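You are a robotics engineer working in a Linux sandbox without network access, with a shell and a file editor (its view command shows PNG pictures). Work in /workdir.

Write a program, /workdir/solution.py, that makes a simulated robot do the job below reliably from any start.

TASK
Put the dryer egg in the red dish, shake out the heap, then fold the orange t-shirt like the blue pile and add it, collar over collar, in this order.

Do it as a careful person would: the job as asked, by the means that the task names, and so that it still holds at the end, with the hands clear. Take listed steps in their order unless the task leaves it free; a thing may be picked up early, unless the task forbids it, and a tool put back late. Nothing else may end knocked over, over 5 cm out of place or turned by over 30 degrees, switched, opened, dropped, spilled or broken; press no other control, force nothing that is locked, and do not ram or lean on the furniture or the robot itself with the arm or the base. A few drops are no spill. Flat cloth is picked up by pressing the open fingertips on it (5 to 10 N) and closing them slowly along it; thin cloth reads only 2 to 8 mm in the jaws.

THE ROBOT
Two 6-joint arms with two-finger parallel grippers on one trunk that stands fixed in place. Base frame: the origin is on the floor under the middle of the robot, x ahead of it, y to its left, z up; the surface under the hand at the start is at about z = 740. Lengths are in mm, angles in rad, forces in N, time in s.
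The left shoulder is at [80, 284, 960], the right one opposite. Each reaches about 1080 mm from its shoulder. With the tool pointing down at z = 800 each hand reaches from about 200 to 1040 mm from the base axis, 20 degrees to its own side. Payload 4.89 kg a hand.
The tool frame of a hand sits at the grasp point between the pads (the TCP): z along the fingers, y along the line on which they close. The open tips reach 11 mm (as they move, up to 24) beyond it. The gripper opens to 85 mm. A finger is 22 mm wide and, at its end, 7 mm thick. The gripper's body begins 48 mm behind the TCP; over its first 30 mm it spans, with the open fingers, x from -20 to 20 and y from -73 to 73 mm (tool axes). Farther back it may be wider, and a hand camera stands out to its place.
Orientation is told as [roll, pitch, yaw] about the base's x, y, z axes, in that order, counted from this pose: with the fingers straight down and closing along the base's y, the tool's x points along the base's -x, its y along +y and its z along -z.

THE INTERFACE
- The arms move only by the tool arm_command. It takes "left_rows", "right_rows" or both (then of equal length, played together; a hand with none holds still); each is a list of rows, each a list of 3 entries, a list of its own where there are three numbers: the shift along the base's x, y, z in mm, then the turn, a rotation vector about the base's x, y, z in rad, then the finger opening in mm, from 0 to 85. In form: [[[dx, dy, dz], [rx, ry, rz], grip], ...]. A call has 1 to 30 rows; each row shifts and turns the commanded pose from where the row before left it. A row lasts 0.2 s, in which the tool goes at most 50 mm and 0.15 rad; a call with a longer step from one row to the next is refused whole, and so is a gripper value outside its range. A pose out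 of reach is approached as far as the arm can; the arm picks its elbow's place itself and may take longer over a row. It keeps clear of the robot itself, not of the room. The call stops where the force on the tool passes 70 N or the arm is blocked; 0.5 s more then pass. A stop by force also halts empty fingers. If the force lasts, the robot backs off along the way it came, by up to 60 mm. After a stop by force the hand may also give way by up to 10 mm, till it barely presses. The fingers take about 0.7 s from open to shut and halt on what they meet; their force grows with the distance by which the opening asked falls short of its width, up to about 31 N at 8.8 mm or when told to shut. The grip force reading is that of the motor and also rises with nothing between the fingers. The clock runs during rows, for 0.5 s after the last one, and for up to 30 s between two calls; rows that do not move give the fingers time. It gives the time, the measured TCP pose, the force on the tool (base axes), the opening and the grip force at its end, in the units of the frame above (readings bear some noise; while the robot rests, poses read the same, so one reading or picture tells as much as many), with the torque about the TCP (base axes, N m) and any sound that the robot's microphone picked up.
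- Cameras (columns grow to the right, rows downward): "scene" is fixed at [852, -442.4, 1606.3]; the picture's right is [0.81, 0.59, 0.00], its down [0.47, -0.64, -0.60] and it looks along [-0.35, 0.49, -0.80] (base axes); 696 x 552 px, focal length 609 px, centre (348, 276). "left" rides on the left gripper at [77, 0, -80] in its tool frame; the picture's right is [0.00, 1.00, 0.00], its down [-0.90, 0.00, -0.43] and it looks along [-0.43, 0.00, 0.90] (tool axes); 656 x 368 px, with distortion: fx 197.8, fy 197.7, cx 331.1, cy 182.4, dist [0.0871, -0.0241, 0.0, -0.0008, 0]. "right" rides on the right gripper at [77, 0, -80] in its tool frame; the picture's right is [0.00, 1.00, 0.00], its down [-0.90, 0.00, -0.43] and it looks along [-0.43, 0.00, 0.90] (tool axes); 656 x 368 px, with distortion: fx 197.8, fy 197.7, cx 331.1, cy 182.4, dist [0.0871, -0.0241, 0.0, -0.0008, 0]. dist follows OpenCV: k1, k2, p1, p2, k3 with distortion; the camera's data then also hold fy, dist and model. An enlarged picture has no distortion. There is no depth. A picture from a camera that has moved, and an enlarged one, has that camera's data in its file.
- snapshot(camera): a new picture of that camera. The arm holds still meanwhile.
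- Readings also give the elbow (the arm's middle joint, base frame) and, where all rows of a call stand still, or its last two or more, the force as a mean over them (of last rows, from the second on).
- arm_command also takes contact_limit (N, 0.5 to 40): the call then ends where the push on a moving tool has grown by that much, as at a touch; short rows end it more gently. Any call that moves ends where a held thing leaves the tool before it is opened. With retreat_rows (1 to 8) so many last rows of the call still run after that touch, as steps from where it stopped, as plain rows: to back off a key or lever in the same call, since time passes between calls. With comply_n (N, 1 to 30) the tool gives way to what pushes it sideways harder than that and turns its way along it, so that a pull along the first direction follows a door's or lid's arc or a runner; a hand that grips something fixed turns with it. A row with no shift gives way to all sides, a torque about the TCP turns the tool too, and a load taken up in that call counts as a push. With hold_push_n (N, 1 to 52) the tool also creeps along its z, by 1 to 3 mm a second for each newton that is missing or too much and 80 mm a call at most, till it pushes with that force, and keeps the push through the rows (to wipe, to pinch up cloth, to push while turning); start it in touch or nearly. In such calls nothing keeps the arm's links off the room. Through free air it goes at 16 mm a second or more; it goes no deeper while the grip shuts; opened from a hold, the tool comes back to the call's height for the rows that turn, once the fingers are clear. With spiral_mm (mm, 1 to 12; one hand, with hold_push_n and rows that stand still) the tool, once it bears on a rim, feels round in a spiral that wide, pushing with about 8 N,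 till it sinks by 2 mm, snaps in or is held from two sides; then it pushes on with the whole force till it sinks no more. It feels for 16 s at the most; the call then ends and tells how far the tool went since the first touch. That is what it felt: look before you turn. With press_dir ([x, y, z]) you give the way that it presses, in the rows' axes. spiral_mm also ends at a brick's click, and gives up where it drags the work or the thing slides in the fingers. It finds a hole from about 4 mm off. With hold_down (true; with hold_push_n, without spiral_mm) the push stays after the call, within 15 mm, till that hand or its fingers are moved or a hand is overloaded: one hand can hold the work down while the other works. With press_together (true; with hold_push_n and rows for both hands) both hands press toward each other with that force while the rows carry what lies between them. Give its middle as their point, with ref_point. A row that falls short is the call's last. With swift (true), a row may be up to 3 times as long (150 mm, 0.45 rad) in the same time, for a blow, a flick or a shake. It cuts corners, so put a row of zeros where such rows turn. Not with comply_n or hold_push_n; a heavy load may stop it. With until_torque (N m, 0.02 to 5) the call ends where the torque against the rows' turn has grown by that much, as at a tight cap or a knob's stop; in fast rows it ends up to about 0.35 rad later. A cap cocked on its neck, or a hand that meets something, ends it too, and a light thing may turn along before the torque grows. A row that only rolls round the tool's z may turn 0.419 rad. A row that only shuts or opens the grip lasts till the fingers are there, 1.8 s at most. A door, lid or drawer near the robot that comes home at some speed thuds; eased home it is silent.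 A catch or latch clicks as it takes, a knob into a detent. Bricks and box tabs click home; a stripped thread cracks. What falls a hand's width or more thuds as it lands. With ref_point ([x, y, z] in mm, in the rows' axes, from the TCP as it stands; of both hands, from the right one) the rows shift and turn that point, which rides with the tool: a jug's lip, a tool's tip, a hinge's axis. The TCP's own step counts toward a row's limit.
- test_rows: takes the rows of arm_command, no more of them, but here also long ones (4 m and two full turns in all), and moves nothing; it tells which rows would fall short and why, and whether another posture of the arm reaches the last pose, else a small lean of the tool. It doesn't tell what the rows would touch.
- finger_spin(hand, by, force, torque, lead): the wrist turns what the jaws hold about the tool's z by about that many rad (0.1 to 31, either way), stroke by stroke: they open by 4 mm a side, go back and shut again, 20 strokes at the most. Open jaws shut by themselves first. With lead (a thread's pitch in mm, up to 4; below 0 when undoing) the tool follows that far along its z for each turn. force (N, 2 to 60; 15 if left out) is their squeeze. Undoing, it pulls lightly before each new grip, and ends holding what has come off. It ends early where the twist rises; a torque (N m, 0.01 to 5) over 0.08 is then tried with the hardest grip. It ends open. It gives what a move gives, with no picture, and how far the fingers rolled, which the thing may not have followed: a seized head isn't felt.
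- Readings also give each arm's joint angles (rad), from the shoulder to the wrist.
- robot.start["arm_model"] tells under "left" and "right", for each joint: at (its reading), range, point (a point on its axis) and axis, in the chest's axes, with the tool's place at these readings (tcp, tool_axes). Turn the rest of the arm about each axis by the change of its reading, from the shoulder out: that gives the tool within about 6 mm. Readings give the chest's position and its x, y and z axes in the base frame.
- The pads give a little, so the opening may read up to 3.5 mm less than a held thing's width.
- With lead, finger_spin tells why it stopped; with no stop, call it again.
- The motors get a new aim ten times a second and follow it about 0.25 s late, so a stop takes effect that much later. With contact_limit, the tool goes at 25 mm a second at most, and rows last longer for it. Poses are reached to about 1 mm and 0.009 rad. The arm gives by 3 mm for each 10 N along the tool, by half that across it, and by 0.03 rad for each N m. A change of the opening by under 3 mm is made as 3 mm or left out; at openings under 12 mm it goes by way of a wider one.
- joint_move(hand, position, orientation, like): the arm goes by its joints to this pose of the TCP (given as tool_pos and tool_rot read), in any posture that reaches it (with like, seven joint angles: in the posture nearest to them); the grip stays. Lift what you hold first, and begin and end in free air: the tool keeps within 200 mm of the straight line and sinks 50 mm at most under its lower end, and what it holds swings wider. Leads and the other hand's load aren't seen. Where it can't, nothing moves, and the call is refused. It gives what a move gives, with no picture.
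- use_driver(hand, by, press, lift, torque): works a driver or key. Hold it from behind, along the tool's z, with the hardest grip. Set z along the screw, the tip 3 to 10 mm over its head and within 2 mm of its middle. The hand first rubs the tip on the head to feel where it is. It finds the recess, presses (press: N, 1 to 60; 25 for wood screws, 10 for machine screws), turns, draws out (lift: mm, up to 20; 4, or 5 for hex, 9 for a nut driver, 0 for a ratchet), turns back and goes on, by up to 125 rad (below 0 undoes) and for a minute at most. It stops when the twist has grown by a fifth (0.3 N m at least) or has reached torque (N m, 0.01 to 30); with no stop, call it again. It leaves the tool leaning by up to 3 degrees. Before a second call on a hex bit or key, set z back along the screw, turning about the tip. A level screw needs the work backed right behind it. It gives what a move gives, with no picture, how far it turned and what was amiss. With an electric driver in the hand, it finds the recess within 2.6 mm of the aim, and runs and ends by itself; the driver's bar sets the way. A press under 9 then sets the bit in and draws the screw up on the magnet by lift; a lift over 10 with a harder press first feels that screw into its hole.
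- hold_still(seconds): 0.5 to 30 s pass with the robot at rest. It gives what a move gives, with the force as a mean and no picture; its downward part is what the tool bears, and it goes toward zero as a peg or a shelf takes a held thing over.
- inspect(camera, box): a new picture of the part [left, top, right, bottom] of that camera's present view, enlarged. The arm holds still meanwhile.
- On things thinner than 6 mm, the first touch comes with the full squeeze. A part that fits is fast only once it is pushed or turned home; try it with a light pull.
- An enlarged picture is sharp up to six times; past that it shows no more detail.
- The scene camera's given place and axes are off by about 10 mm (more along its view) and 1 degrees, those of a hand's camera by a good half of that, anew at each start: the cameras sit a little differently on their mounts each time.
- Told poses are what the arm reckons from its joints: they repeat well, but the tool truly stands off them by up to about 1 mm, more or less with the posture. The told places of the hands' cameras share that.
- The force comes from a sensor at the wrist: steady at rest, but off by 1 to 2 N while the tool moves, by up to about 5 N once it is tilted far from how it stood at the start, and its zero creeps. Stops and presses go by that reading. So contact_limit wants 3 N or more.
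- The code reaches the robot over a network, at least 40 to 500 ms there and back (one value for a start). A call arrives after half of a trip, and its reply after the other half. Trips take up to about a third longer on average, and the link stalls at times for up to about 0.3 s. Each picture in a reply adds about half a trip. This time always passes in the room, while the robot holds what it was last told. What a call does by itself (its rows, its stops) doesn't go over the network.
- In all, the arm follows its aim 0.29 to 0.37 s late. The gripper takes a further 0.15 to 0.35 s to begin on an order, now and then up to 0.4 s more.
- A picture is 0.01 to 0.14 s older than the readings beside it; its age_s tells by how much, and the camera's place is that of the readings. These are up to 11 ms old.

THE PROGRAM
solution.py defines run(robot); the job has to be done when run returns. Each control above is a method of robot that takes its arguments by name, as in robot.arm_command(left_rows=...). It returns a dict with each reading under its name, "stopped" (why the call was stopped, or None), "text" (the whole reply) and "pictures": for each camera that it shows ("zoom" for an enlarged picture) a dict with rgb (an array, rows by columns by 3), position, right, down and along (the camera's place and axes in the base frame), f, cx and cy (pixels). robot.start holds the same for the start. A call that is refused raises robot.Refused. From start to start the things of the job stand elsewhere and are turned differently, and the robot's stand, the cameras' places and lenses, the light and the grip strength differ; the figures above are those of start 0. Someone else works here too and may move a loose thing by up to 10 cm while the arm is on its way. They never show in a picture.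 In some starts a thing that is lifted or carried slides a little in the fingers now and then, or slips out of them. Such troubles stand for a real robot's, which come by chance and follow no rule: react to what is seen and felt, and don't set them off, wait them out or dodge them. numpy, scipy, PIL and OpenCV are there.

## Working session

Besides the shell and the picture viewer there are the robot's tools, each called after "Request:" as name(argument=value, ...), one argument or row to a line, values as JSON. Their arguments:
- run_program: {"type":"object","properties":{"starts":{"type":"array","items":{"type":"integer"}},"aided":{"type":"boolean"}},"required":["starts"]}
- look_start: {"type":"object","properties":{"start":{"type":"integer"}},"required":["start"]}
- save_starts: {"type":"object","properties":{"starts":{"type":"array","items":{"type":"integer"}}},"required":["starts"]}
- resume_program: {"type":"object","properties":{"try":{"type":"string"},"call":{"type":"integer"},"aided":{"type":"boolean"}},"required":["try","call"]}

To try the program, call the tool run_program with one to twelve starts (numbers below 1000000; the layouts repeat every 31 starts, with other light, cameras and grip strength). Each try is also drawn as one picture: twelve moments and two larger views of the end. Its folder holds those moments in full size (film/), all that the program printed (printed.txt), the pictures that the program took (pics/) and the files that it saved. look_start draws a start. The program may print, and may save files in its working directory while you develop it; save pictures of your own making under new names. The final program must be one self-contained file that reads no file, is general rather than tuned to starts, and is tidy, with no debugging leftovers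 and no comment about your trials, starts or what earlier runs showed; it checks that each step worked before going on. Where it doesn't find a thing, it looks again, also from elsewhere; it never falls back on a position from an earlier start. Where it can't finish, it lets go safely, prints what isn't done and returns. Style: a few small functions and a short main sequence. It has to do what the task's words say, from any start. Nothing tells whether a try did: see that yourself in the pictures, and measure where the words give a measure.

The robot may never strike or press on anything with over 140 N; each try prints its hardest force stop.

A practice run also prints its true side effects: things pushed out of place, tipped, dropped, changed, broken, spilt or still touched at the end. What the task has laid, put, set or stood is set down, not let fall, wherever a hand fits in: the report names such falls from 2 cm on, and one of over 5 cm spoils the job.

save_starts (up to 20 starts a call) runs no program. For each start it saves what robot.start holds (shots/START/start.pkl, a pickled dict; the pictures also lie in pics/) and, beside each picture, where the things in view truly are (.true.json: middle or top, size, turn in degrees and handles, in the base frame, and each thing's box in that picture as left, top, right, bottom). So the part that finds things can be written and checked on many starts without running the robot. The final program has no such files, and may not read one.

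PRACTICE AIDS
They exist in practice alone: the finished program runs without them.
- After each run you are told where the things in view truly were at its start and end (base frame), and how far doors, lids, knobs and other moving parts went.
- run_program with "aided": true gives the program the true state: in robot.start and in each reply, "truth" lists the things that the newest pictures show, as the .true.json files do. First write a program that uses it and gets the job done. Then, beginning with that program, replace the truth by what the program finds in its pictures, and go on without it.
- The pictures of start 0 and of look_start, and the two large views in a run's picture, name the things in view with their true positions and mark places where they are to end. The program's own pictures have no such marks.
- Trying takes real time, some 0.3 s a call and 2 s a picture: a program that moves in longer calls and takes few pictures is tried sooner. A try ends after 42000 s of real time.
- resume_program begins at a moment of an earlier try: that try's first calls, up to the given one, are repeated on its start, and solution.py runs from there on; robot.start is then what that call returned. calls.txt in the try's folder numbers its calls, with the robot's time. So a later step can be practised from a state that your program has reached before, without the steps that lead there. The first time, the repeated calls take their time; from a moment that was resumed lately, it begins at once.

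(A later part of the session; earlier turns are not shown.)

```bash
cd /workdir && sed -n 420,914p core.py
```

```text
                              yaw, lean=lean + tilt, grip=85))
        step = easiest({"left": [self.parked("left")], "right": views})[1]
        if self.travel(step):
            for hand in HANDS:
                self.go({hand: step[hand]})
        return remounted(self.picture(self.robot.inspect(camera="right", box=[150, 0, 510, 230])), self.mount)

    def find(self, kind, height, distance):
        """The points that a thing covers at this height. Looks again till it is seen whole, from above."""
        for _ in range(4):
            if kind in self.places:
                near = flat(self.places.pop(kind)) + height * Z
                points, rgb = plan_view(self.photograph(near, distance), near, 0.7 * distance, distance / 400)
                seen = largest(ndimage.binary_closing(showing(rgb, self.wood, kind), iterations=2))
                if seen.sum() > 200:
                    self.places[kind] = points[seen].mean(0)
                    whole = ndimage.binary_erosion(rgb.any(-1), iterations=4)[seen].all()
                    if whole and np.linalg.norm(self.places[kind] - near) < 0.2 * distance:
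                        return points[seen]
                    distance *= 1 if whole else 1.1
                    continue
            survey(self)
        self.places.pop(kind, None)
        raise Trouble(f"the {NAMES[kind]} was not found")

    def press_down(self, step, force=6):
        """Sets the fingertips on the cloth at these poses, with about this force."""
        self.reach({hand: p + pose(25 * Z) for hand, p in step.items()})
        unloaded = {hand: self.state[hand + "_force"][2] for hand in step}
        self.reach({hand: p + pose(10 * Z) for hand, p in step.items()}, step)
        for _ in range(3):
            excess = {hand: self.state[hand + "_force"][2] - unloaded[hand] - force for hand in step}
            if max(map(abs, excess.values())) < 3:
                return
            self.reach({hand: self.shifted(hand, excess[hand] / 4 * Z) for hand in step})

    def pinch(self, grips, opening):
        """Takes cloth at {hand: (point, yaw)} by pressing the open fingertips there and shutting them.

        A hand that gets too little takes a wider bite. Tells how much more cloth each hand has gathered that way.
        """
        if any((point - self.origin) @ self.ahead < 0 for point, _ in grips.values()):
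            raise Trouble("the cloth hangs off the table where it is to be taken")
        low = within_reach({hand: pose(point, yaw, grip=opening) for hand, (point, yaw) in grips.items()}, level=True)
        self.travel(within_reach({hand: p + pose(130 * Z) for hand, p in low.items()}))
        gathered = dict.fromkeys(grips, 0)
        for bite in opening + np.array([0, 12, 24]):
            self.press_down({hand: p + pose(-shortening(bite) * Z, grip=bite - opening) for hand, p in low.items()})
            self.reach({hand: self.shifted(hand, grip=0) for hand in low})
            low = {hand: p for hand, p in low.items() if not self.holds([hand], 1.8)}
            if not low:
                return gathered
            gathered.update({hand: gathered[hand] + 0.4 * bite for hand in low})
        raise Trouble("the fingers got no cloth")

    def holds(self, hands, thickness=1):
        return all(self.state[hand + "_gripper_width"] > self.aim[hand][6] + thickness for hand in hands)

    def check_hold(self, hands):
        if not self.holds(hands):
            raise Trouble("the fingers lost their hold")

    def let_go(self, hands, opening=45, sweep=0 * Z, brush=0):
        """Opens the fingers, the hand moving along `sweep` so that the rear one stays put, and draws them back.

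        With `brush`, they first stroke on that far, which uncurls the cloth's edge.
        """
        gaps = (*np.linspace(14, opening, 3), opening) if sweep.any() else (opening,)
        self.go(*({hand: self.shifted(hand, width / 2 * sweep, width) for hand in hands} for width in gaps))
        if brush:
            self.go(within_reach({hand: self.shifted(hand, brush * (sweep + Z / 4)) for hand in hands}), pace=12)
        self.go(within_reach({hand: self.shifted(hand, tool(self.aim[hand])[1].apply(25 * Z) + 45 * Z)
                              for hand in hands}))

    def back_off(self):
        """Sets down what the hands hold and lets go."""
        holding = [hand for hand in HANDS if self.holds([hand])]
        if holding:
            self.go({hand: self.shifted(hand, (6 - self.aim[hand][2]) * Z) for hand in holding}, contact_limit=5)
        for hand in HANDS:
            self.let_go([hand], max(56, self.aim[hand][6]))

    def persist(self, step, tries=3):
        """Does a step, beginning it anew when it goes wrong. Tells whether it worked."""
        for _ in range(tries):
            try:
                step(self)
                return True
            except (Trouble, self.robot.Refused, ValueError, IndexError, cv2.error) as trouble:
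                print(f"{step.__name__}: {trouble}")
                self.back_off()
        return False


# Getting to know the table

def survey(cell):
    """Looks round with both hands, each time from elsewhere, for the table and the rough places of the things."""
    lookout, views, woods = np.array(next(cell.lookouts)), [], {}
    for lean in (-0.25, 0.3):
        cell.travel(within_reach({hand: pose(lookout * (1, SIDE[hand], 1), lean=lean, grip=85) for hand in HANDS}))
        for hand in HANDS:
            points, rgb = plan_view(cell.picture(cell.robot.snapshot(camera=hand)), 750 * X, 1100, 5)
            if hand not in woods:
                woods[hand] = table_tint(rgb, WOOD_TINT, np.geomspace(0.25, 0.04, 8))
            views.append(surfaces(rgb, woods[hand]))
    cell.wood = woods["right"]
    count = {kind: (np.array(views) == kind).sum(0) for kind in range(DARK)}
    cell.table = centre, ahead, depth, length = fit_table(points, np.sign(count[WOOD] - count[GREY]) - 0.1)
    inside = (abs((points - centre) @ ahead) < depth - 10) & (abs((points - centre) @ left_of(ahead)) < length - 10)
    for kind in NAMES:
        seen = largest(inside & (count[kind] >= count[WOOD].clip(1)))
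        if seen.any():
            cell.places[kind] = points[seen].mean(0)


def calibrate(cell):
    """Finds how the right camera really sits on its mount by seeing the egg from several sides."""
    egg = flat(cell.places[EGG]) + 26 * Z
    toward = bearing(egg - SHOULDER["right"])
    sightings = []
    for turn, distance, lean, aside in ((-1.5, 420, 0, 0), (-1.5, 220, -.4, 0), (0, 420, 0, 130),
                                        (1.5, 220, .3, 0), (1.5, 420, 0, 0), (0, 420, .3, -130)):
        picture = cell.photograph(egg + aside * left_of(heading(toward)), distance, toward + turn, lean)
        rows, columns = np.nonzero(largest(classify(picture["rgb"], cell.wood) == EGG))
        if not len(rows):
            raise Trouble("the egg is out of view")
        rays = np.column_stack([columns - picture["cx"], rows - picture["cy"], 0 * rows + picture["f"]])
        ray = (rays / np.linalg.norm(rays, axis=1, keepdims=True) ** 4).sum(0)
        sightings.append((picture, ray[:2] / ray[2] * picture["f"] + (picture["cx"], picture["cy"])))

    def misfit(x):
        misses = [2 * (project(remounted(picture, x[:6]), x[6:]) - pixel) for picture, pixel in sightings]
        return np.concatenate([*misses, x[:3] / 4, x[3:6] / 0.007])

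    cell.mount += least_squares(misfit, [*np.zeros(6), *egg], x_scale=[1, 1, 1, .002, .002, .002, 1, 1, 1]).x[:6]


def near_edge(cell, near, ahead):
    """A point on the table's near edge and the direction square to it, from a close look."""
    picture = cell.photograph(near + 60 * ahead, 400, bearing(ahead))
    depths, sides = np.arange(-60, 60, 1.5), np.arange(-180, 181, 12)
    points = near + depths[:, None, None] * ahead + sides[None, :, None] * left_of(ahead)
    light = colours(dict(picture, rgb=cv2.GaussianBlur(picture["rgb"], (0, 0), 1)), points)[..., 0].astype(float)
    steps = depths[np.cumsum(light - light.mean(0), 0).argmin(0)] + 0.75
    slope, offset = theilslopes(steps, sides, method="joint")[:2]
    return near + offset * ahead, unit(ahead - slope * left_of(ahead))


def choose_work_area(cell):
    """Sets the size to fold to, and the line along which to spread the shirt: clear of dish and pile, in easy reach."""
    centre, ahead, depth, length = cell.table
    left, middle = left_of(ahead), centre - depth * ahead
    dish, pile = cell.find(DISH, 24, 350), cell.find(PILE, 34, 400)
    cell.fold_size = folded_outline(pile)[2]

    def stretch(origin):
        return max(np.linalg.norm(flat(origin + inward * ahead + SIDE[hand] * aside * left - SHOULDER[hand]))
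                   for hand in HANDS for inward, aside in ((430, 160), (170, -240)))

    least = max(((dish - middle) @ left).max() + 280, ((pile - middle) @ left).max() + 250)
    places = [middle + aside * left for aside in np.linspace(min(least, length - 285), length - 285, 60)]
    cell.origin, cell.ahead = near_edge(cell, min(places, key=stretch), ahead)
    cell.left = left_of(cell.ahead)


# The egg

def set_egg_down(cell, place, yaw):
    """Carries the egg low over to a place and lowers it till it touches. Tells whether it got all the way down."""
    cell.move({"right": cell.shifted("right", (54 - cell.aim["right"][2]) * Z)},
              {"right": pose(place + 54 * Z, yaw, grip=30)})
    if cell.state["right_gripper_width"] < 36:
        raise Trouble("the egg slipped out of the fingers")
    cell.go({"right": cell.shifted("right", -50 * Z)}, pace=3, contact_limit=4)
    return cell.aim["right"][2] < 24


def egg_is_in_dish(cell):
    dish = rectangle(cell.find(DISH, 24, 300), X)[0]
    return np.linalg.norm(flat(cell.find(EGG, 24, 300).mean(0)) - dish) < 40


def put_egg_in_dish(cell):
    """Takes the egg across its waist and sets it in the dish; puts it back if it meets something on the way down."""
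    dish, along, _ = rectangle(cell.find(DISH, 24, 350), X)
    shell = cell.find(EGG, 23, 240)
    egg = flat(shell.mean(0))
    lengthwise = np.linalg.svd(shell - shell.mean(0), full_matrices=False)[2][0]
    if np.linalg.norm(dish - egg) < 125:
        lengthwise = dish - egg
    yaw = nearest_turn(bearing(lengthwise), np.pi, bearing(egg - SHOULDER["right"]) - 0.2)
    cell.move(*({"right": pose(egg + height * Z, yaw, grip=85)} for height in (90, 50)))
    cell.move({"right": pose(egg + 6 * Z, yaw, grip=85)}, pace=5, contact_limit=6)
    cell.go({"right": cell.shifted("right", grip=30)})
    if cell.state["right_gripper_width"] < 36:
        raise Trouble("the fingers missed the egg")
    if not set_egg_down(cell, dish, nearest_turn(bearing(along) + np.pi / 4, np.pi / 2, yaw)):
        set_egg_down(cell, egg, yaw)
    cell.places[EGG] = cell.aim["right"][:3]
    cell.let_go(["right"], 56)
    if not egg_is_in_dish(cell):
        raise Trouble("the egg is not in the dish")


# Spreading the shirt

def draw_out(cell, distance=165):
    """Pulls the loose end on the heap's right away from it, which bares the other end too."""
    cloth = cell.find(SHIRT, 3, 450)
    end = cloth[(cloth @ longest(cloth, cell.left)).argmin()]
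    outward = unit(flat(end - cloth.mean(0)))
    start = loose_end(cloth, outward, 18, cell.ahead)
    pull = unit(0.5 * unit(flat(SHOULDER["right"] - start)) - cell.left)
    hand = "left" if (start + distance / 2 * pull)[1] > 0 else "right"
    yaw = cell.yaw_across(hand, left_of(outward))
    cell.park()
    cell.pinch({hand: (start, yaw)}, 40)
    cell.move(*({hand: pose(start + along * pull + height * Z, yaw)}
                for along, height in ((20, 20), (distance - 20, 20), (distance, 3))), pace=35)
    cell.check_hold([hand])
    cell.let_go([hand])
    cell.places[SHIRT] = cloth.mean(0) + distance / 2 * pull


def shake_out(cell, cloth, stroke=45):
    """Lifts the shirt by the cuffs, pulls it taut, shakes it and lays it down with the hem away from the robot."""
    line = longest(cloth, cell.left)
    ends = {hand: loose_end(cloth, SIDE[hand] * line, 30, cell.ahead) for hand in HANDS}
    yaws = {hand: cell.yaw_across(hand, left_of(line)) for hand in HANDS}
    cell.pinch({hand: (ends[hand], yaws[hand]) for hand in HANDS}, 40)
    cell.move({hand: pose(ends[hand] + 140 * Z, yaws[hand]) for hand in HANDS}, cell.abreast(230, 355, 360))
    cell.go(cell.abreast(230, 355, 580), pace=10, contact_limit=3)
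    cell.check_hold(HANDS)
    span = np.linalg.norm(cell.aim["left"][:3] - cell.aim["right"][:3])
    cell.move(*(cell.abreast(230, 400 + swing, span - 24) for swing in (stroke, stroke, -stroke, -stroke) * 3),
              pace=140, swift=True)
    cell.move(*(cell.abreast(depth, height, span - slack) for depth, height, slack in
                ((343, 295, 0), (303, 245, 0), (103, 65, 6), (63, 25, 12), (33, 2, 20))))
    cell.check_hold(HANDS)
    cell.let_go(HANDS)
    cell.places[SHIRT] = cell.spot(160)


def pull_flat(cell, lift):
    """Lifts the hem till the top of the shirt drops open over the table's edge, then draws all of it onto the table."""
    ends = corners(cell.find(SHIRT, 4, 600), cell.ahead)
    across = unit(ends[0] - ends[1])
    axis, span = -left_of(across), np.linalg.norm(ends[0] - ends[1]) - 30
    cell.pinch({hand: (end - 4 * axis - 15 * SIDE[hand] * across, cell.yaw_across(hand, axis))
                for hand, end in zip(HANDS, ends)}, 44)
    path = [cell.abreast(depth, height, span) for depth, height in (*lift, *[(-1, 261)] * 6, *LAY_OUT)]
    if cell.go(*map(within_reach, path)):
        cell.move(*path[-len(LAY_OUT):])  # what is still held must not be let go over the edge
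    cell.check_hold(HANDS)
    cell.let_go(HANDS)
    cell.places[SHIRT] = cell.spot(230)


def open_outline(cell):
    """The points, the hem's middle and the axis of the spread shirt, once its outline shows that it lies open."""
    cloth = cell.find(SHIRT, 4, 600)
    hem, axis = guide_line(cloth, cell.ahead, 200)
    across, (length, width) = (cloth - hem) @ left_of(axis), cell.fold_size
    if (np.ptp(cloth @ axis) < 1.8 * length or min(across.max(), -across.min()) < 0.9 * width
            or np.linalg.norm(np.subtract(*corners(cloth, axis))) < 1.55 * width):
        raise Trouble("the shirt does not lie flat")
    return cloth, hem, axis


def smooth_shoulders(cell, sleeve=100, opening=76):
    """Strokes both shoulders outward till they lie square to the body, which draws the pleats out of the neck.

    Each hand strokes with its inner finger; wide open, the fingers give and do not chatter on the table.
    """
    cloth, hem, axis = open_outline(cell)
    outward = {hand: SIDE[hand] * left_of(axis) for hand in HANDS}
    aside = {hand: ((cloth - hem) @ outward[hand]).max() - sleeve for hand in HANDS}
    points = {hand: edge(cloth, hem + aside[hand] * outward[hand], -axis, 6) + 16 * axis for hand in HANDS}
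    middle = hem - max((hem - point) @ axis for point in points.values()) * axis
    low = within_reach({hand: pose(points[hand] + (opening / 2 + 3) * outward[hand] + (3 - shortening(opening)) * Z,
                                   cell.yaw_across(hand, outward[hand]), grip=opening) for hand in HANDS}, level=True)
    cell.travel(within_reach({hand: p + pose(130 * Z) for hand, p in low.items()}))
    cell.press_down(low, 5)
    cell.reach({hand: cell.shifted(hand, flat(middle + (max(aside.values()) + 6) * outward[hand] - points[hand]))
                for hand in HANDS}, pace=6)
    cell.move({hand: cell.shifted(hand, 70 * Z) for hand in HANDS})


def spread(cell):
    """Shakes the heap out, lays the shirt flat and smooths it. A half-open shirt is hung by its hem instead."""
    cloth = cell.find(SHIRT, 3, 500)
    if np.ptp(cloth @ cell.ahead) > 280 and np.ptp(cloth @ cell.left) > 440:
        pull_flat(cell, HIGH_LIFT)
    else:
        shake_out(cell, cloth)
        pull_flat(cell, LOW_LIFT)
    smooth_shoulders(cell)
    cloth, hem, axis = open_outline(cell)
    collar_tips = corners(cloth, -axis, 0.17)
    if np.linalg.norm(np.subtract(*collar_tips)) < 0.45 * cell.fold_size[1]:
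        raise Trouble("the collar is pleated or tucked under")
    cell.middle_line = hem, unit(hem - np.mean(collar_tips, 0))


# Folding

def fold(cell, edges, crease, outward, arc, opening, inset, tilt, drop, slide=0, brush=0, drift=lambda: 0 * Z):
    """Takes the cloth's edge at {hand: point} and lays it over the crease line.

    The cloth is first drawn outward by `slide`. `arc` is the hands' way, out from the crease and up, in lengths of
    the flap; at its third point `drift` tells how far to shift the rest. The hands end tilted by `tilt`, `drop` high.
    """
    yaws = {hand: cell.yaw_across(hand, outward) for hand in edges}
    gathered = cell.pinch({hand: (point - inset * outward, yaws[hand]) for hand, point in edges.items()}, opening)
    taken = {hand: cell.shifted(hand, 6 * Z) for hand in edges}
    drawn = {hand: p + pose(slide * outward + 6 * Z) for hand, p in taken.items()}
    steps = [{} for _ in range(len(arc) + 1)]
    for hand, point in edges.items():
        flap = max(10, (point - crease) @ outward - inset - DRAG - gathered[hand])
        hinge = flat(point) - (inset + flap - slide) * outward
        roll = tilt * left_of(heading(yaws[hand])) @ outward
        for step, (out, up) in zip(steps, [*(flap * np.array(arc)), (opening / 2 - DRAG - flap, drop)]):
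            step[hand] = pose(hinge + out * outward + up * Z, yaws[hand], roll * np.clip(0.2 - out / flap, 0, 1))
    stopped = slide and cell.go(within_reach(drawn), pace=30)
    if stopped or cell.go(*map(within_reach, steps[:3]), pace=35) or not cell.holds(edges):
        cell.move({hand: p + pose(30 * Z) for hand, p in taken.items()}, taken, pace=35)
        raise Trouble("the edge could not be lifted")
    shift = pose(drift())
    steps = [{hand: p + shift for hand, p in step.items()} for step in steps[3:]]
    if cell.go(*map(within_reach, steps), pace=35):
        cell.move(steps[-1], pace=35)
    cell.let_go(edges, 40, -outward, brush)


def fold_side(cell, side, crease, axis):
    """Folds in what lies beyond the crease on the left (1) or the right (-1), by the hem's corner and the sleeve."""
    outward = side * left_of(axis)

    def strain(edges):
        return easiest({hand: tilted(hand, pose(point, cell.yaw_across(hand, outward)), True)
                        for hand, point in edges.items()})[0]

    for _ in range(3):
        cloth = cell.find(SHIRT, 4, 600)
        cuff = outermost(cloth[(crease - cloth) @ axis > 200], outward)
        points = edge(cloth, crease - 18 * axis, outward), edge(cloth, cuff + 24 * axis, outward, 5)
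        points = [point for point in points if (point - crease) @ outward > 25]
        if not points:
            return
        edges = min((dict(zip(hands, points)) for hands in (HANDS, HANDS[::-1])), key=strain)
        fold(cell, edges, crease, outward, HIGH_ARC, opening=42, inset=4, tilt=0.5, drop=11 if side == 1 else 15)
    raise Trouble("the side does not stay folded in")


def fold_left_side(cell):
    """Creases the shirt half the pile's width from its middle line."""
    hem, axis = cell.middle_line
    fold_side(cell, 1, hem + cell.fold_size[1] / 2 * left_of(axis), axis)


def fold_right_side(cell):
    """Creases the shirt the pile's width from its left edge, less what the bends add."""
    cell.left_edge = cell.left_edge or guide_line(cell.find(SHIRT, 4, 600), cell.ahead, 360, [1])
    hem, axis = cell.left_edge
    fold_side(cell, -1, hem - (cell.fold_size[1] - 20) * left_of(axis), axis)


def hem_drift(cell, expected, axis):
    """How far the hem's right corner lies from where it is expected, seen from the right hand as it stands."""
    picture = remounted(cell.picture(cell.robot.snapshot(camera="right")), cell.mount)
    points, rgb = plan_view(picture, expected + 8 * Z, 160, 1.5)
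    end = largest(showing(rgb, cell.wood, SHIRT) & ((points - expected) @ axis > -70))
    shift = corners(points[end], axis)[1] - expected if end.any() else 0 * Z
    return shift if np.linalg.norm(shift) < 50 else 0 * Z


def draw_back(cell):
    """After a fold has gone wrong, draws the shirt out by its hem till it lies at full length on the table again."""
    ends = corners(cell.find(SHIRT, 6, 600), cell.ahead)
    way = max(10, cell.shirt_length + 30 - (np.mean(ends, 0) - cell.origin) @ cell.ahead)
    grips = {hand: (end - 12 * cell.ahead - 14 * SIDE[hand] * cell.left, cell.yaw_across(hand, cell.ahead))
             for hand, end in zip(HANDS, ends)}
    cell.pinch(grips, 48)
    cell.move(*({hand: pose(point + along * cell.ahead + height * Z, yaw) for hand, (point, yaw) in grips.items()}
                for along, height in ((10, 15), (way, 15), (way, 6))), pace=25)
    cell.let_go(HANDS)
    cell.places[SHIRT] = cell.spot(230)


def fold_in_half(cell):
    """Lays the collar end over the hem end, to the pile's length; first draws the shirt taut and within reach."""
    if cell.shirt_length:
        draw_back(cell)
    cloth = cell.find(SHIRT, 6, 600)
    hem, axis = guide_line(cloth, cell.ahead, 0.8 * np.ptp(cloth @ cell.ahead))
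    length, left = np.percentile((hem - cloth) @ axis, 99.9), left_of(axis)
    cell.shirt_length = max(cell.shirt_length, length)
    if length < 1.6 * cell.fold_size[0]:
        raise Trouble("the shirt is too short to be folded over")
    chest = hem - (length - 80) * axis
    shoulders = {hand: edge(cloth, edge(cloth, chest, SIDE[hand] * left, 25) - 14 * SIDE[hand] * left, -axis, 6)
                 for hand in HANDS}
    stretch = max(np.linalg.norm(flat(hem + SIDE[hand] * 80 * left - SHOULDER[hand])) for hand in HANDS)
    nearer, slack = np.clip(stretch - 800, 0, 150), cell.shirt_length - length
    crease = hem - (length - cell.fold_size[0] - 22) * axis
    corner = corners(cloth, axis)[1] - (nearer + DRAG) * axis
    cell.places[SHIRT] = crease + (cell.fold_size[0] / 2 - nearer - slack) * axis
    fold(cell, shoulders, crease, -axis, LOW_ARC, opening=48, inset=10, tilt=0.6, drop=16, slide=nearer + slack,
         brush=35, drift=lambda: hem_drift(cell, corner, axis) + LAG * left)


def check_fold(cell):
    if np.abs(rectangle(cell.find(SHIRT, 18, 400), cell.ahead)[2] - cell.fold_size).max() > 35:
        raise Trouble("the shirt is not folded to the pile's size")


# The pile

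def scoop(cell, point, inward, bite, angles):
    """Takes all layers of an edge in the right hand: one finger rests on the cloth, the other slides in under it."""
    _, across, back = tool(pose(point, *angles))[1].as_matrix().T
    across *= np.sign(across @ inward)
    resting = point + bite * inward + 11 * abs(np.sin(angles[2])) * Z
    first, *shutting = (pose(resting + span * (across / 2 - flat(across)) - shortening(span) * back, *angles, grip=span)
                        for span in (*np.linspace(70, 12, 13), 6))
    shutting[-1][6] = 0
    cell.travel(within_reach({"right": first + pose(130 * Z)}))
    cell.reach(*({"right": first + pose(height * Z)} for height in (40, 10, 0, 0)))
    cell.reach(*({"right": p} for p in shutting + 2 * shutting[-1:]))
    cell.check_hold(["right"])


def draw_onto(cell, centre, axis, at=98, bite=40, slant=0.45, swerve=0.15, skew=0.06):
    """Takes the folded shirt by its right side, `at` from the fold, and draws it sideways onto the pile.

    The shirt trails like a cart and a little askew. To bring it in square, the hand swings out past the pile's
    middle line and turns `skew` further. It rises before the pile, so that the shirt does not push the top one along.
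    """
    cloth, (length, width) = cell.find(SHIRT, 18, 400), cell.fold_size
    middle, back = guide_line(cloth, -cell.ahead, 160)
    trail, laid = left_of(-back), left_of(axis)
    side = edge(cloth, middle - at * back, -trail)
    yaw = cell.yaw_across("right", trail)
    turn = nearest_turn(bearing(laid) - bearing(trail), 2 * np.pi, 0)
    if abs(turn) > 1 or (side - centre) @ laid < width / 2 + 20:
        raise Trouble("the shirt cannot be drawn onto the pile from where it lies")
    goal = centre + (at + 5 - length / 2) * axis + ((side - middle) @ trail + bite - 15) * laid
    # For a far pile the hand leans from the outset, so that it does not twist the cloth on the way.
    lean = min(0.55, within_reach({"right": pose(goal + 54 * Z, yaw + turn, slant)})["right"][5])
    slant, turn = slant - 0.4 * lean, turn - skew * (1 - 2 * lean)
    scoop(cell, side, trail, bite, (yaw, slant, lean))
    start, run_up = flat(cell.aim["right"][:3]), width - bite + 57
    approach = laid + (0.05 - swerve * (start - goal) @ axis / max(100, (start - goal) @ laid - run_up)) * axis
    away = unit(goal + run_up * approach - start)
    path = [(start + 20 * away, 30, 0), (start + 60 * away, 75, turn / 3)]
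    path += [(goal + out * approach, height, turn)
             for out, height in ((run_up, 118), (run_up - 75, 128), (45, 118), (12, 85), (0, 54))]
    cell.move(*({"right": pose(place + height * Z, yaw + turned, slant, lean)} for place, height, turned in path),
              pace=30)
    cell.check_hold(["right"])
    cell.let_go(["right"], 36, -laid)


def add_to_pile(cell):
    """Finds how the pile lies now and lays the shirt on it the same way round."""
    centre, axis, size = folded_outline(cell.find(PILE, 34, 400))
    if np.abs(size - cell.fold_size).max() > 20:
        raise Trouble("the pile is partly covered")
    draw_onto(cell, centre, axis)
    cell.pile, cell.places[SHIRT] = (centre, axis), centre


def check_pile(cell):
    """Checks that the shirt's edges lie over those of the pile."""
    centre, axis = cell.pile
    offsets = (cell.find(SHIRT, 52, 400) - centre) @ np.array([axis, left_of(axis)]).T
    misfit = np.abs(np.abs(np.percentile(offsets, (0.2, 99.8), axis=0)) - cell.fold_size / 2).max()
    if misfit > 25:
        raise Trouble(f"an edge of the shirt is {misfit:.0f} mm off the pile's")


JOB = (("put the dryer egg in the red dish", (survey, put_egg_in_dish)),
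       ("shake out the heap", (calibrate, choose_work_area, draw_out, spread)),
       ("fold the t-shirt", (fold_left_side, fold_right_side, fold_in_half, check_fold)),
       ("add it to the pile", (add_to_pile, check_pile)))


def run(robot):
    cell = Cell(robot)
    for done, (_, steps) in enumerate(JOB):
        if not all(map(cell.persist, steps)):
            print("Not done:", "; ".join(name for name, _ in JOB[done:]))
            break
    cell.park()
```

```bash
cd /workdir && ls runs | tail -30; cat judge.py; cat tmp/driver_loss.py
```

```text
066_start548
066_start549
066_start550
066_start552
066_start554
066_start555
066_start556
067_start557
067_start558
067_start561
067_start563
067_start564
067_start565
067_start566
067_start583
067_start590
067_start591
068_start590
068_start592
068_start593
068_start594
068_start595
068_start596
068_start597
068_start598
068_start599
068_start600
068_start601
068_start621
069_start598
"""python judge.py RUNS SIZE COLS : pile before, bundle and result from the program's own pictures, in the pile's frame"""
import sys,glob,json,cv2,re; sys.path.insert(0,'/workdir')
from core import *
W=np.array([.19,.31])
def load(f):
    j=json.load(open(f[:-4]+'.json')); p={k:(np.array(v,float) if isinstance(v,list) else v) for k,v in j.items()}
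    p['position']=p['position']-740*Z; p['rgb']=cv2.imread(f)[...,::-1].copy(); return p
def seen(p,kind,h):
    c=p['position']+p['along']*(h-p['position'][2])/p['along'][2]; G,rgb=plan_view(p,c,260,1.0)
    return G[largest(ndimage.binary_closing(classify(rgb,W)==kind,iterations=2))]
def view(p,c,axis,h,S,half=150):
    t=np.linspace(half,-half,S); return colours(p,flat(c)+h*Z+t[:,None,None]*axis+t[None,:,None]*left_of(axis))
def label(im,t,y): cv2.putText(im,t,(3,y),0,0.45,(0,0,0),3); cv2.putText(im,t,(3,y),0,0.45,(255,255,255),1)
if __name__=='__main__':
    S,n=int(sys.argv[2]),int(sys.argv[3]); L=[]
    for r in sorted([r for p in sys.argv[1].split(',') for r in glob.glob('runs/'+p)],key=lambda f:[int(x) for x in re.findall(r'\d+',f)]):
        F=sorted(glob.glob(r+'/pics/*_zoom.png')); P=[load(f) for f in F[-10:]]
        k=max(i for i,p in enumerate(P) if len(seen(p,PILE,34))>30000); B=seen(P[k],PILE,34); c,axis,size=folded_outline(B); left=left_of(axis)
        O=seen(P[-1],SHIRT,54); d=flat(O)-c; u,v=d@axis,d@left
        out=[np.percentile(x,99.8)-s/2 for x,s in((u,size[0]),(-u,size[0]),(v,size[1]),(-v,size[1]))]
        ce,ax,sz=rectangle(O,axis); a,b=(flat(O)-ce)@ax,(flat(O)-ce)@left_of(ax)
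        def stick(x,y):
            e=np.array([x[(y>t)&(y<t+6)].max() for t in np.arange(np.percentile(y,12),np.percentile(y,88),6)]); return x.max()-np.median(e)
        st=[stick(a,b),stick(-a,b),stick(b,a),stick(-b,a)]
        t1=f"{sz[0]-size[0]:+.0f}x{sz[1]-size[1]:+.0f} {np.degrees(bearing(ax)-bearing(axis)):+.0f}d fill {len(O)/sz[0]/sz[1]:.2f}"; t2="F%+.0f N%+.0f L%+.0f R%+.0f"%tuple(out)
        print(r[5:],f'pile {size[0]:.0f}x{size[1]:.0f}',t1,t2,'stick',np.round(st).astype(int).tolist(),open(r+'/printed.txt').read().strip()[:150])
        ims=[view(P[-1],c,axis,54,S)]
        if len(sys.argv)>4:
            Q=seen(P[k+1],SHIRT,18); cb,ab,_=rectangle(Q,axis); ims.insert(0,view(P[k+1],cb,ab,18,S))
        if not L: L.append(view(P[k],c,axis,34,S)); L+=[L[0]*0]*(len(ims)-1)
        q=S/300; cv2.rectangle(ims[-1],(int(S/2-size[1]/2*q),int(S/2-size[0]/2*q)),(int(S/2+size[1]/2*q),int(S/2+size[0]/2*q)),(0,255,0),1)
        label(ims[-1],r[5:].replace('_start',':')+' '+t1,14); label(ims[-1],t2,S-5); L+=ims
    while len(L)%n: L.append(L[0]*0)
    cv2.imwrite('tmp/v.png',np.vstack([np.hstack(L[i:i+n]) for i in range(0,len(L),n)])[...,::-1])
import sys,os,inspect; sys.path.insert(0,'/workdir')
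import dev
from dev import log
from core import *
import core
MODE,HAND='slide','left'
def run(robot):
    spy=dev.Spy(robot); spy.start=dict(robot.start,**robot.hold_still(seconds=0.5)); c=Cell(spy)
    for f in(survey,calibrate,choose_work_area): f(c)
    go=c.go; left=[1]
    def faulty(*steps,**o):
        who=inspect.stack(0)[1].function
        hit=left[0] and ((MODE=='slide' and who=='fold' and o.get('pace')==30) or (MODE=='lift' and who=='fold' and o.get('pace')==35) or (MODE=='hang' and who=='pull_flat'))
        if not hit: return go(*steps,**o)
        left[0]=0; go(*steps[:{'slide':1,'lift':2,'hang':5}[MODE]],**o)
        go({HAND:c.shifted(HAND,grip=40)}); go({HAND:c.shifted(HAND,25*Z)}); go({HAND:c.shifted(HAND,grip=0)}); return 'test loss'
    c.go=faulty
    steps=(fold_in_half,check_fold,add_to_pile,check_pile)
    if MODE=='hang': steps=(draw_out,spread,fold_left_side,fold_right_side)+steps
    print(all(map(c.persist,steps))); c.park()
```

```bash
cd /workdir && python judge.py '068_start592,068_start593,068_start594,068_start595,068_start596,068_start597,068_start599,068_start600,068_start601,068_start621,069_*' 300 6 b
```

```text
068_start592 pile 220x179 -8x+10 +2d fill 0.91 F-3 N-8 L-2 R+8 stick [6, 2, 2, 4] 
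068_start593 pile 215x175 -1x+2 +4d fill 0.87 F-7 N+2 L+2 R+1 stick [10, 7, 1, 3] 
068_start594 pile 225x183 -3x-7 +0d fill 0.91 F-4 N-5 L-10 R+0 stick [11, 3, 3, 1] 
068_start595 pile 219x178 -6x-2 -2d fill 0.90 F-7 N-7 L-5 R+1 stick [11, 5, 1, 4] 
068_start596 pile 229x186 -3x+5 +0d fill 0.90 F-8 N-2 L+2 R+1 stick [14, 6, 1, 1] spread: the collar is pleated or tucked under
068_start597 pile 215x175 -9x+5 -2d fill 0.89 F-1 N-14 L-1 R+5 stick [7, 2, 1, 7] 
068_start599 pile 218x176 -1x-3 -0d fill 0.90 F-8 N-1 L-10 R+3 stick [12, 2, 2, 4] 
068_start600 pile 223x181 +1x+8 +3d fill 0.90 F-5 N-2 L+2 R+3 stick [9, 3, 3, 4] spread: the collar is pleated or tucked under
068_start601 pile 216x174 -2x+3 -1d fill 0.89 F-0 N-12 L+2 R+0 stick [14, 4, 1, 4] 
068_start621 pile 230x183 -5x+8 -4d fill 0.83 F+1 N-12 L+4 R+4 stick [21, 5, 1, 3] 
069_start598 pile 223x182 -4x-0 -3d fill 0.90 F-12 N-3 L-6 R+5 stick [14, 2, 4, 2] fold_in_half: the edge could not be lifted
True
```

View /workdir/tmp/v.png

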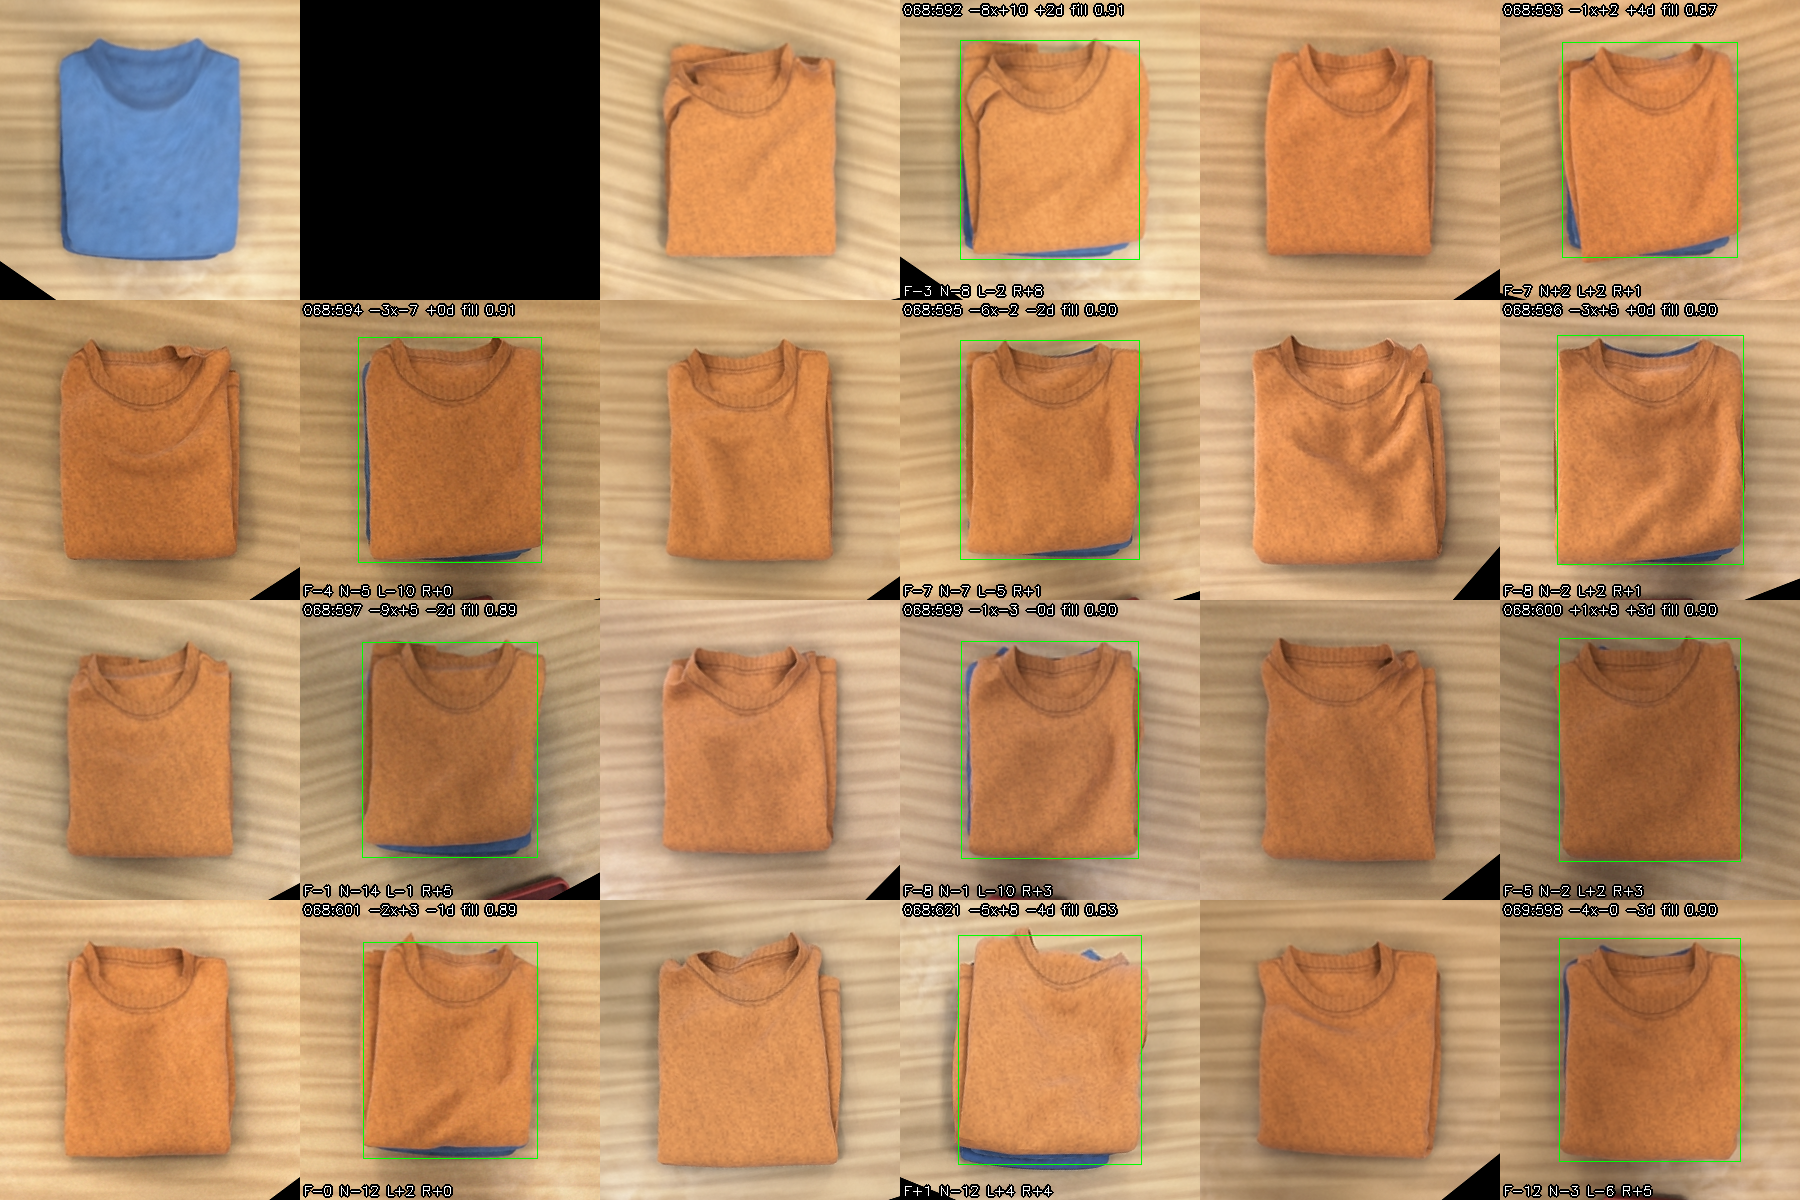

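```bash
cd /workdir && cp core.py solution.py && cp core.py tmp/sol_070.py && cmp core.py solution.py
```

```text
(no output)
```

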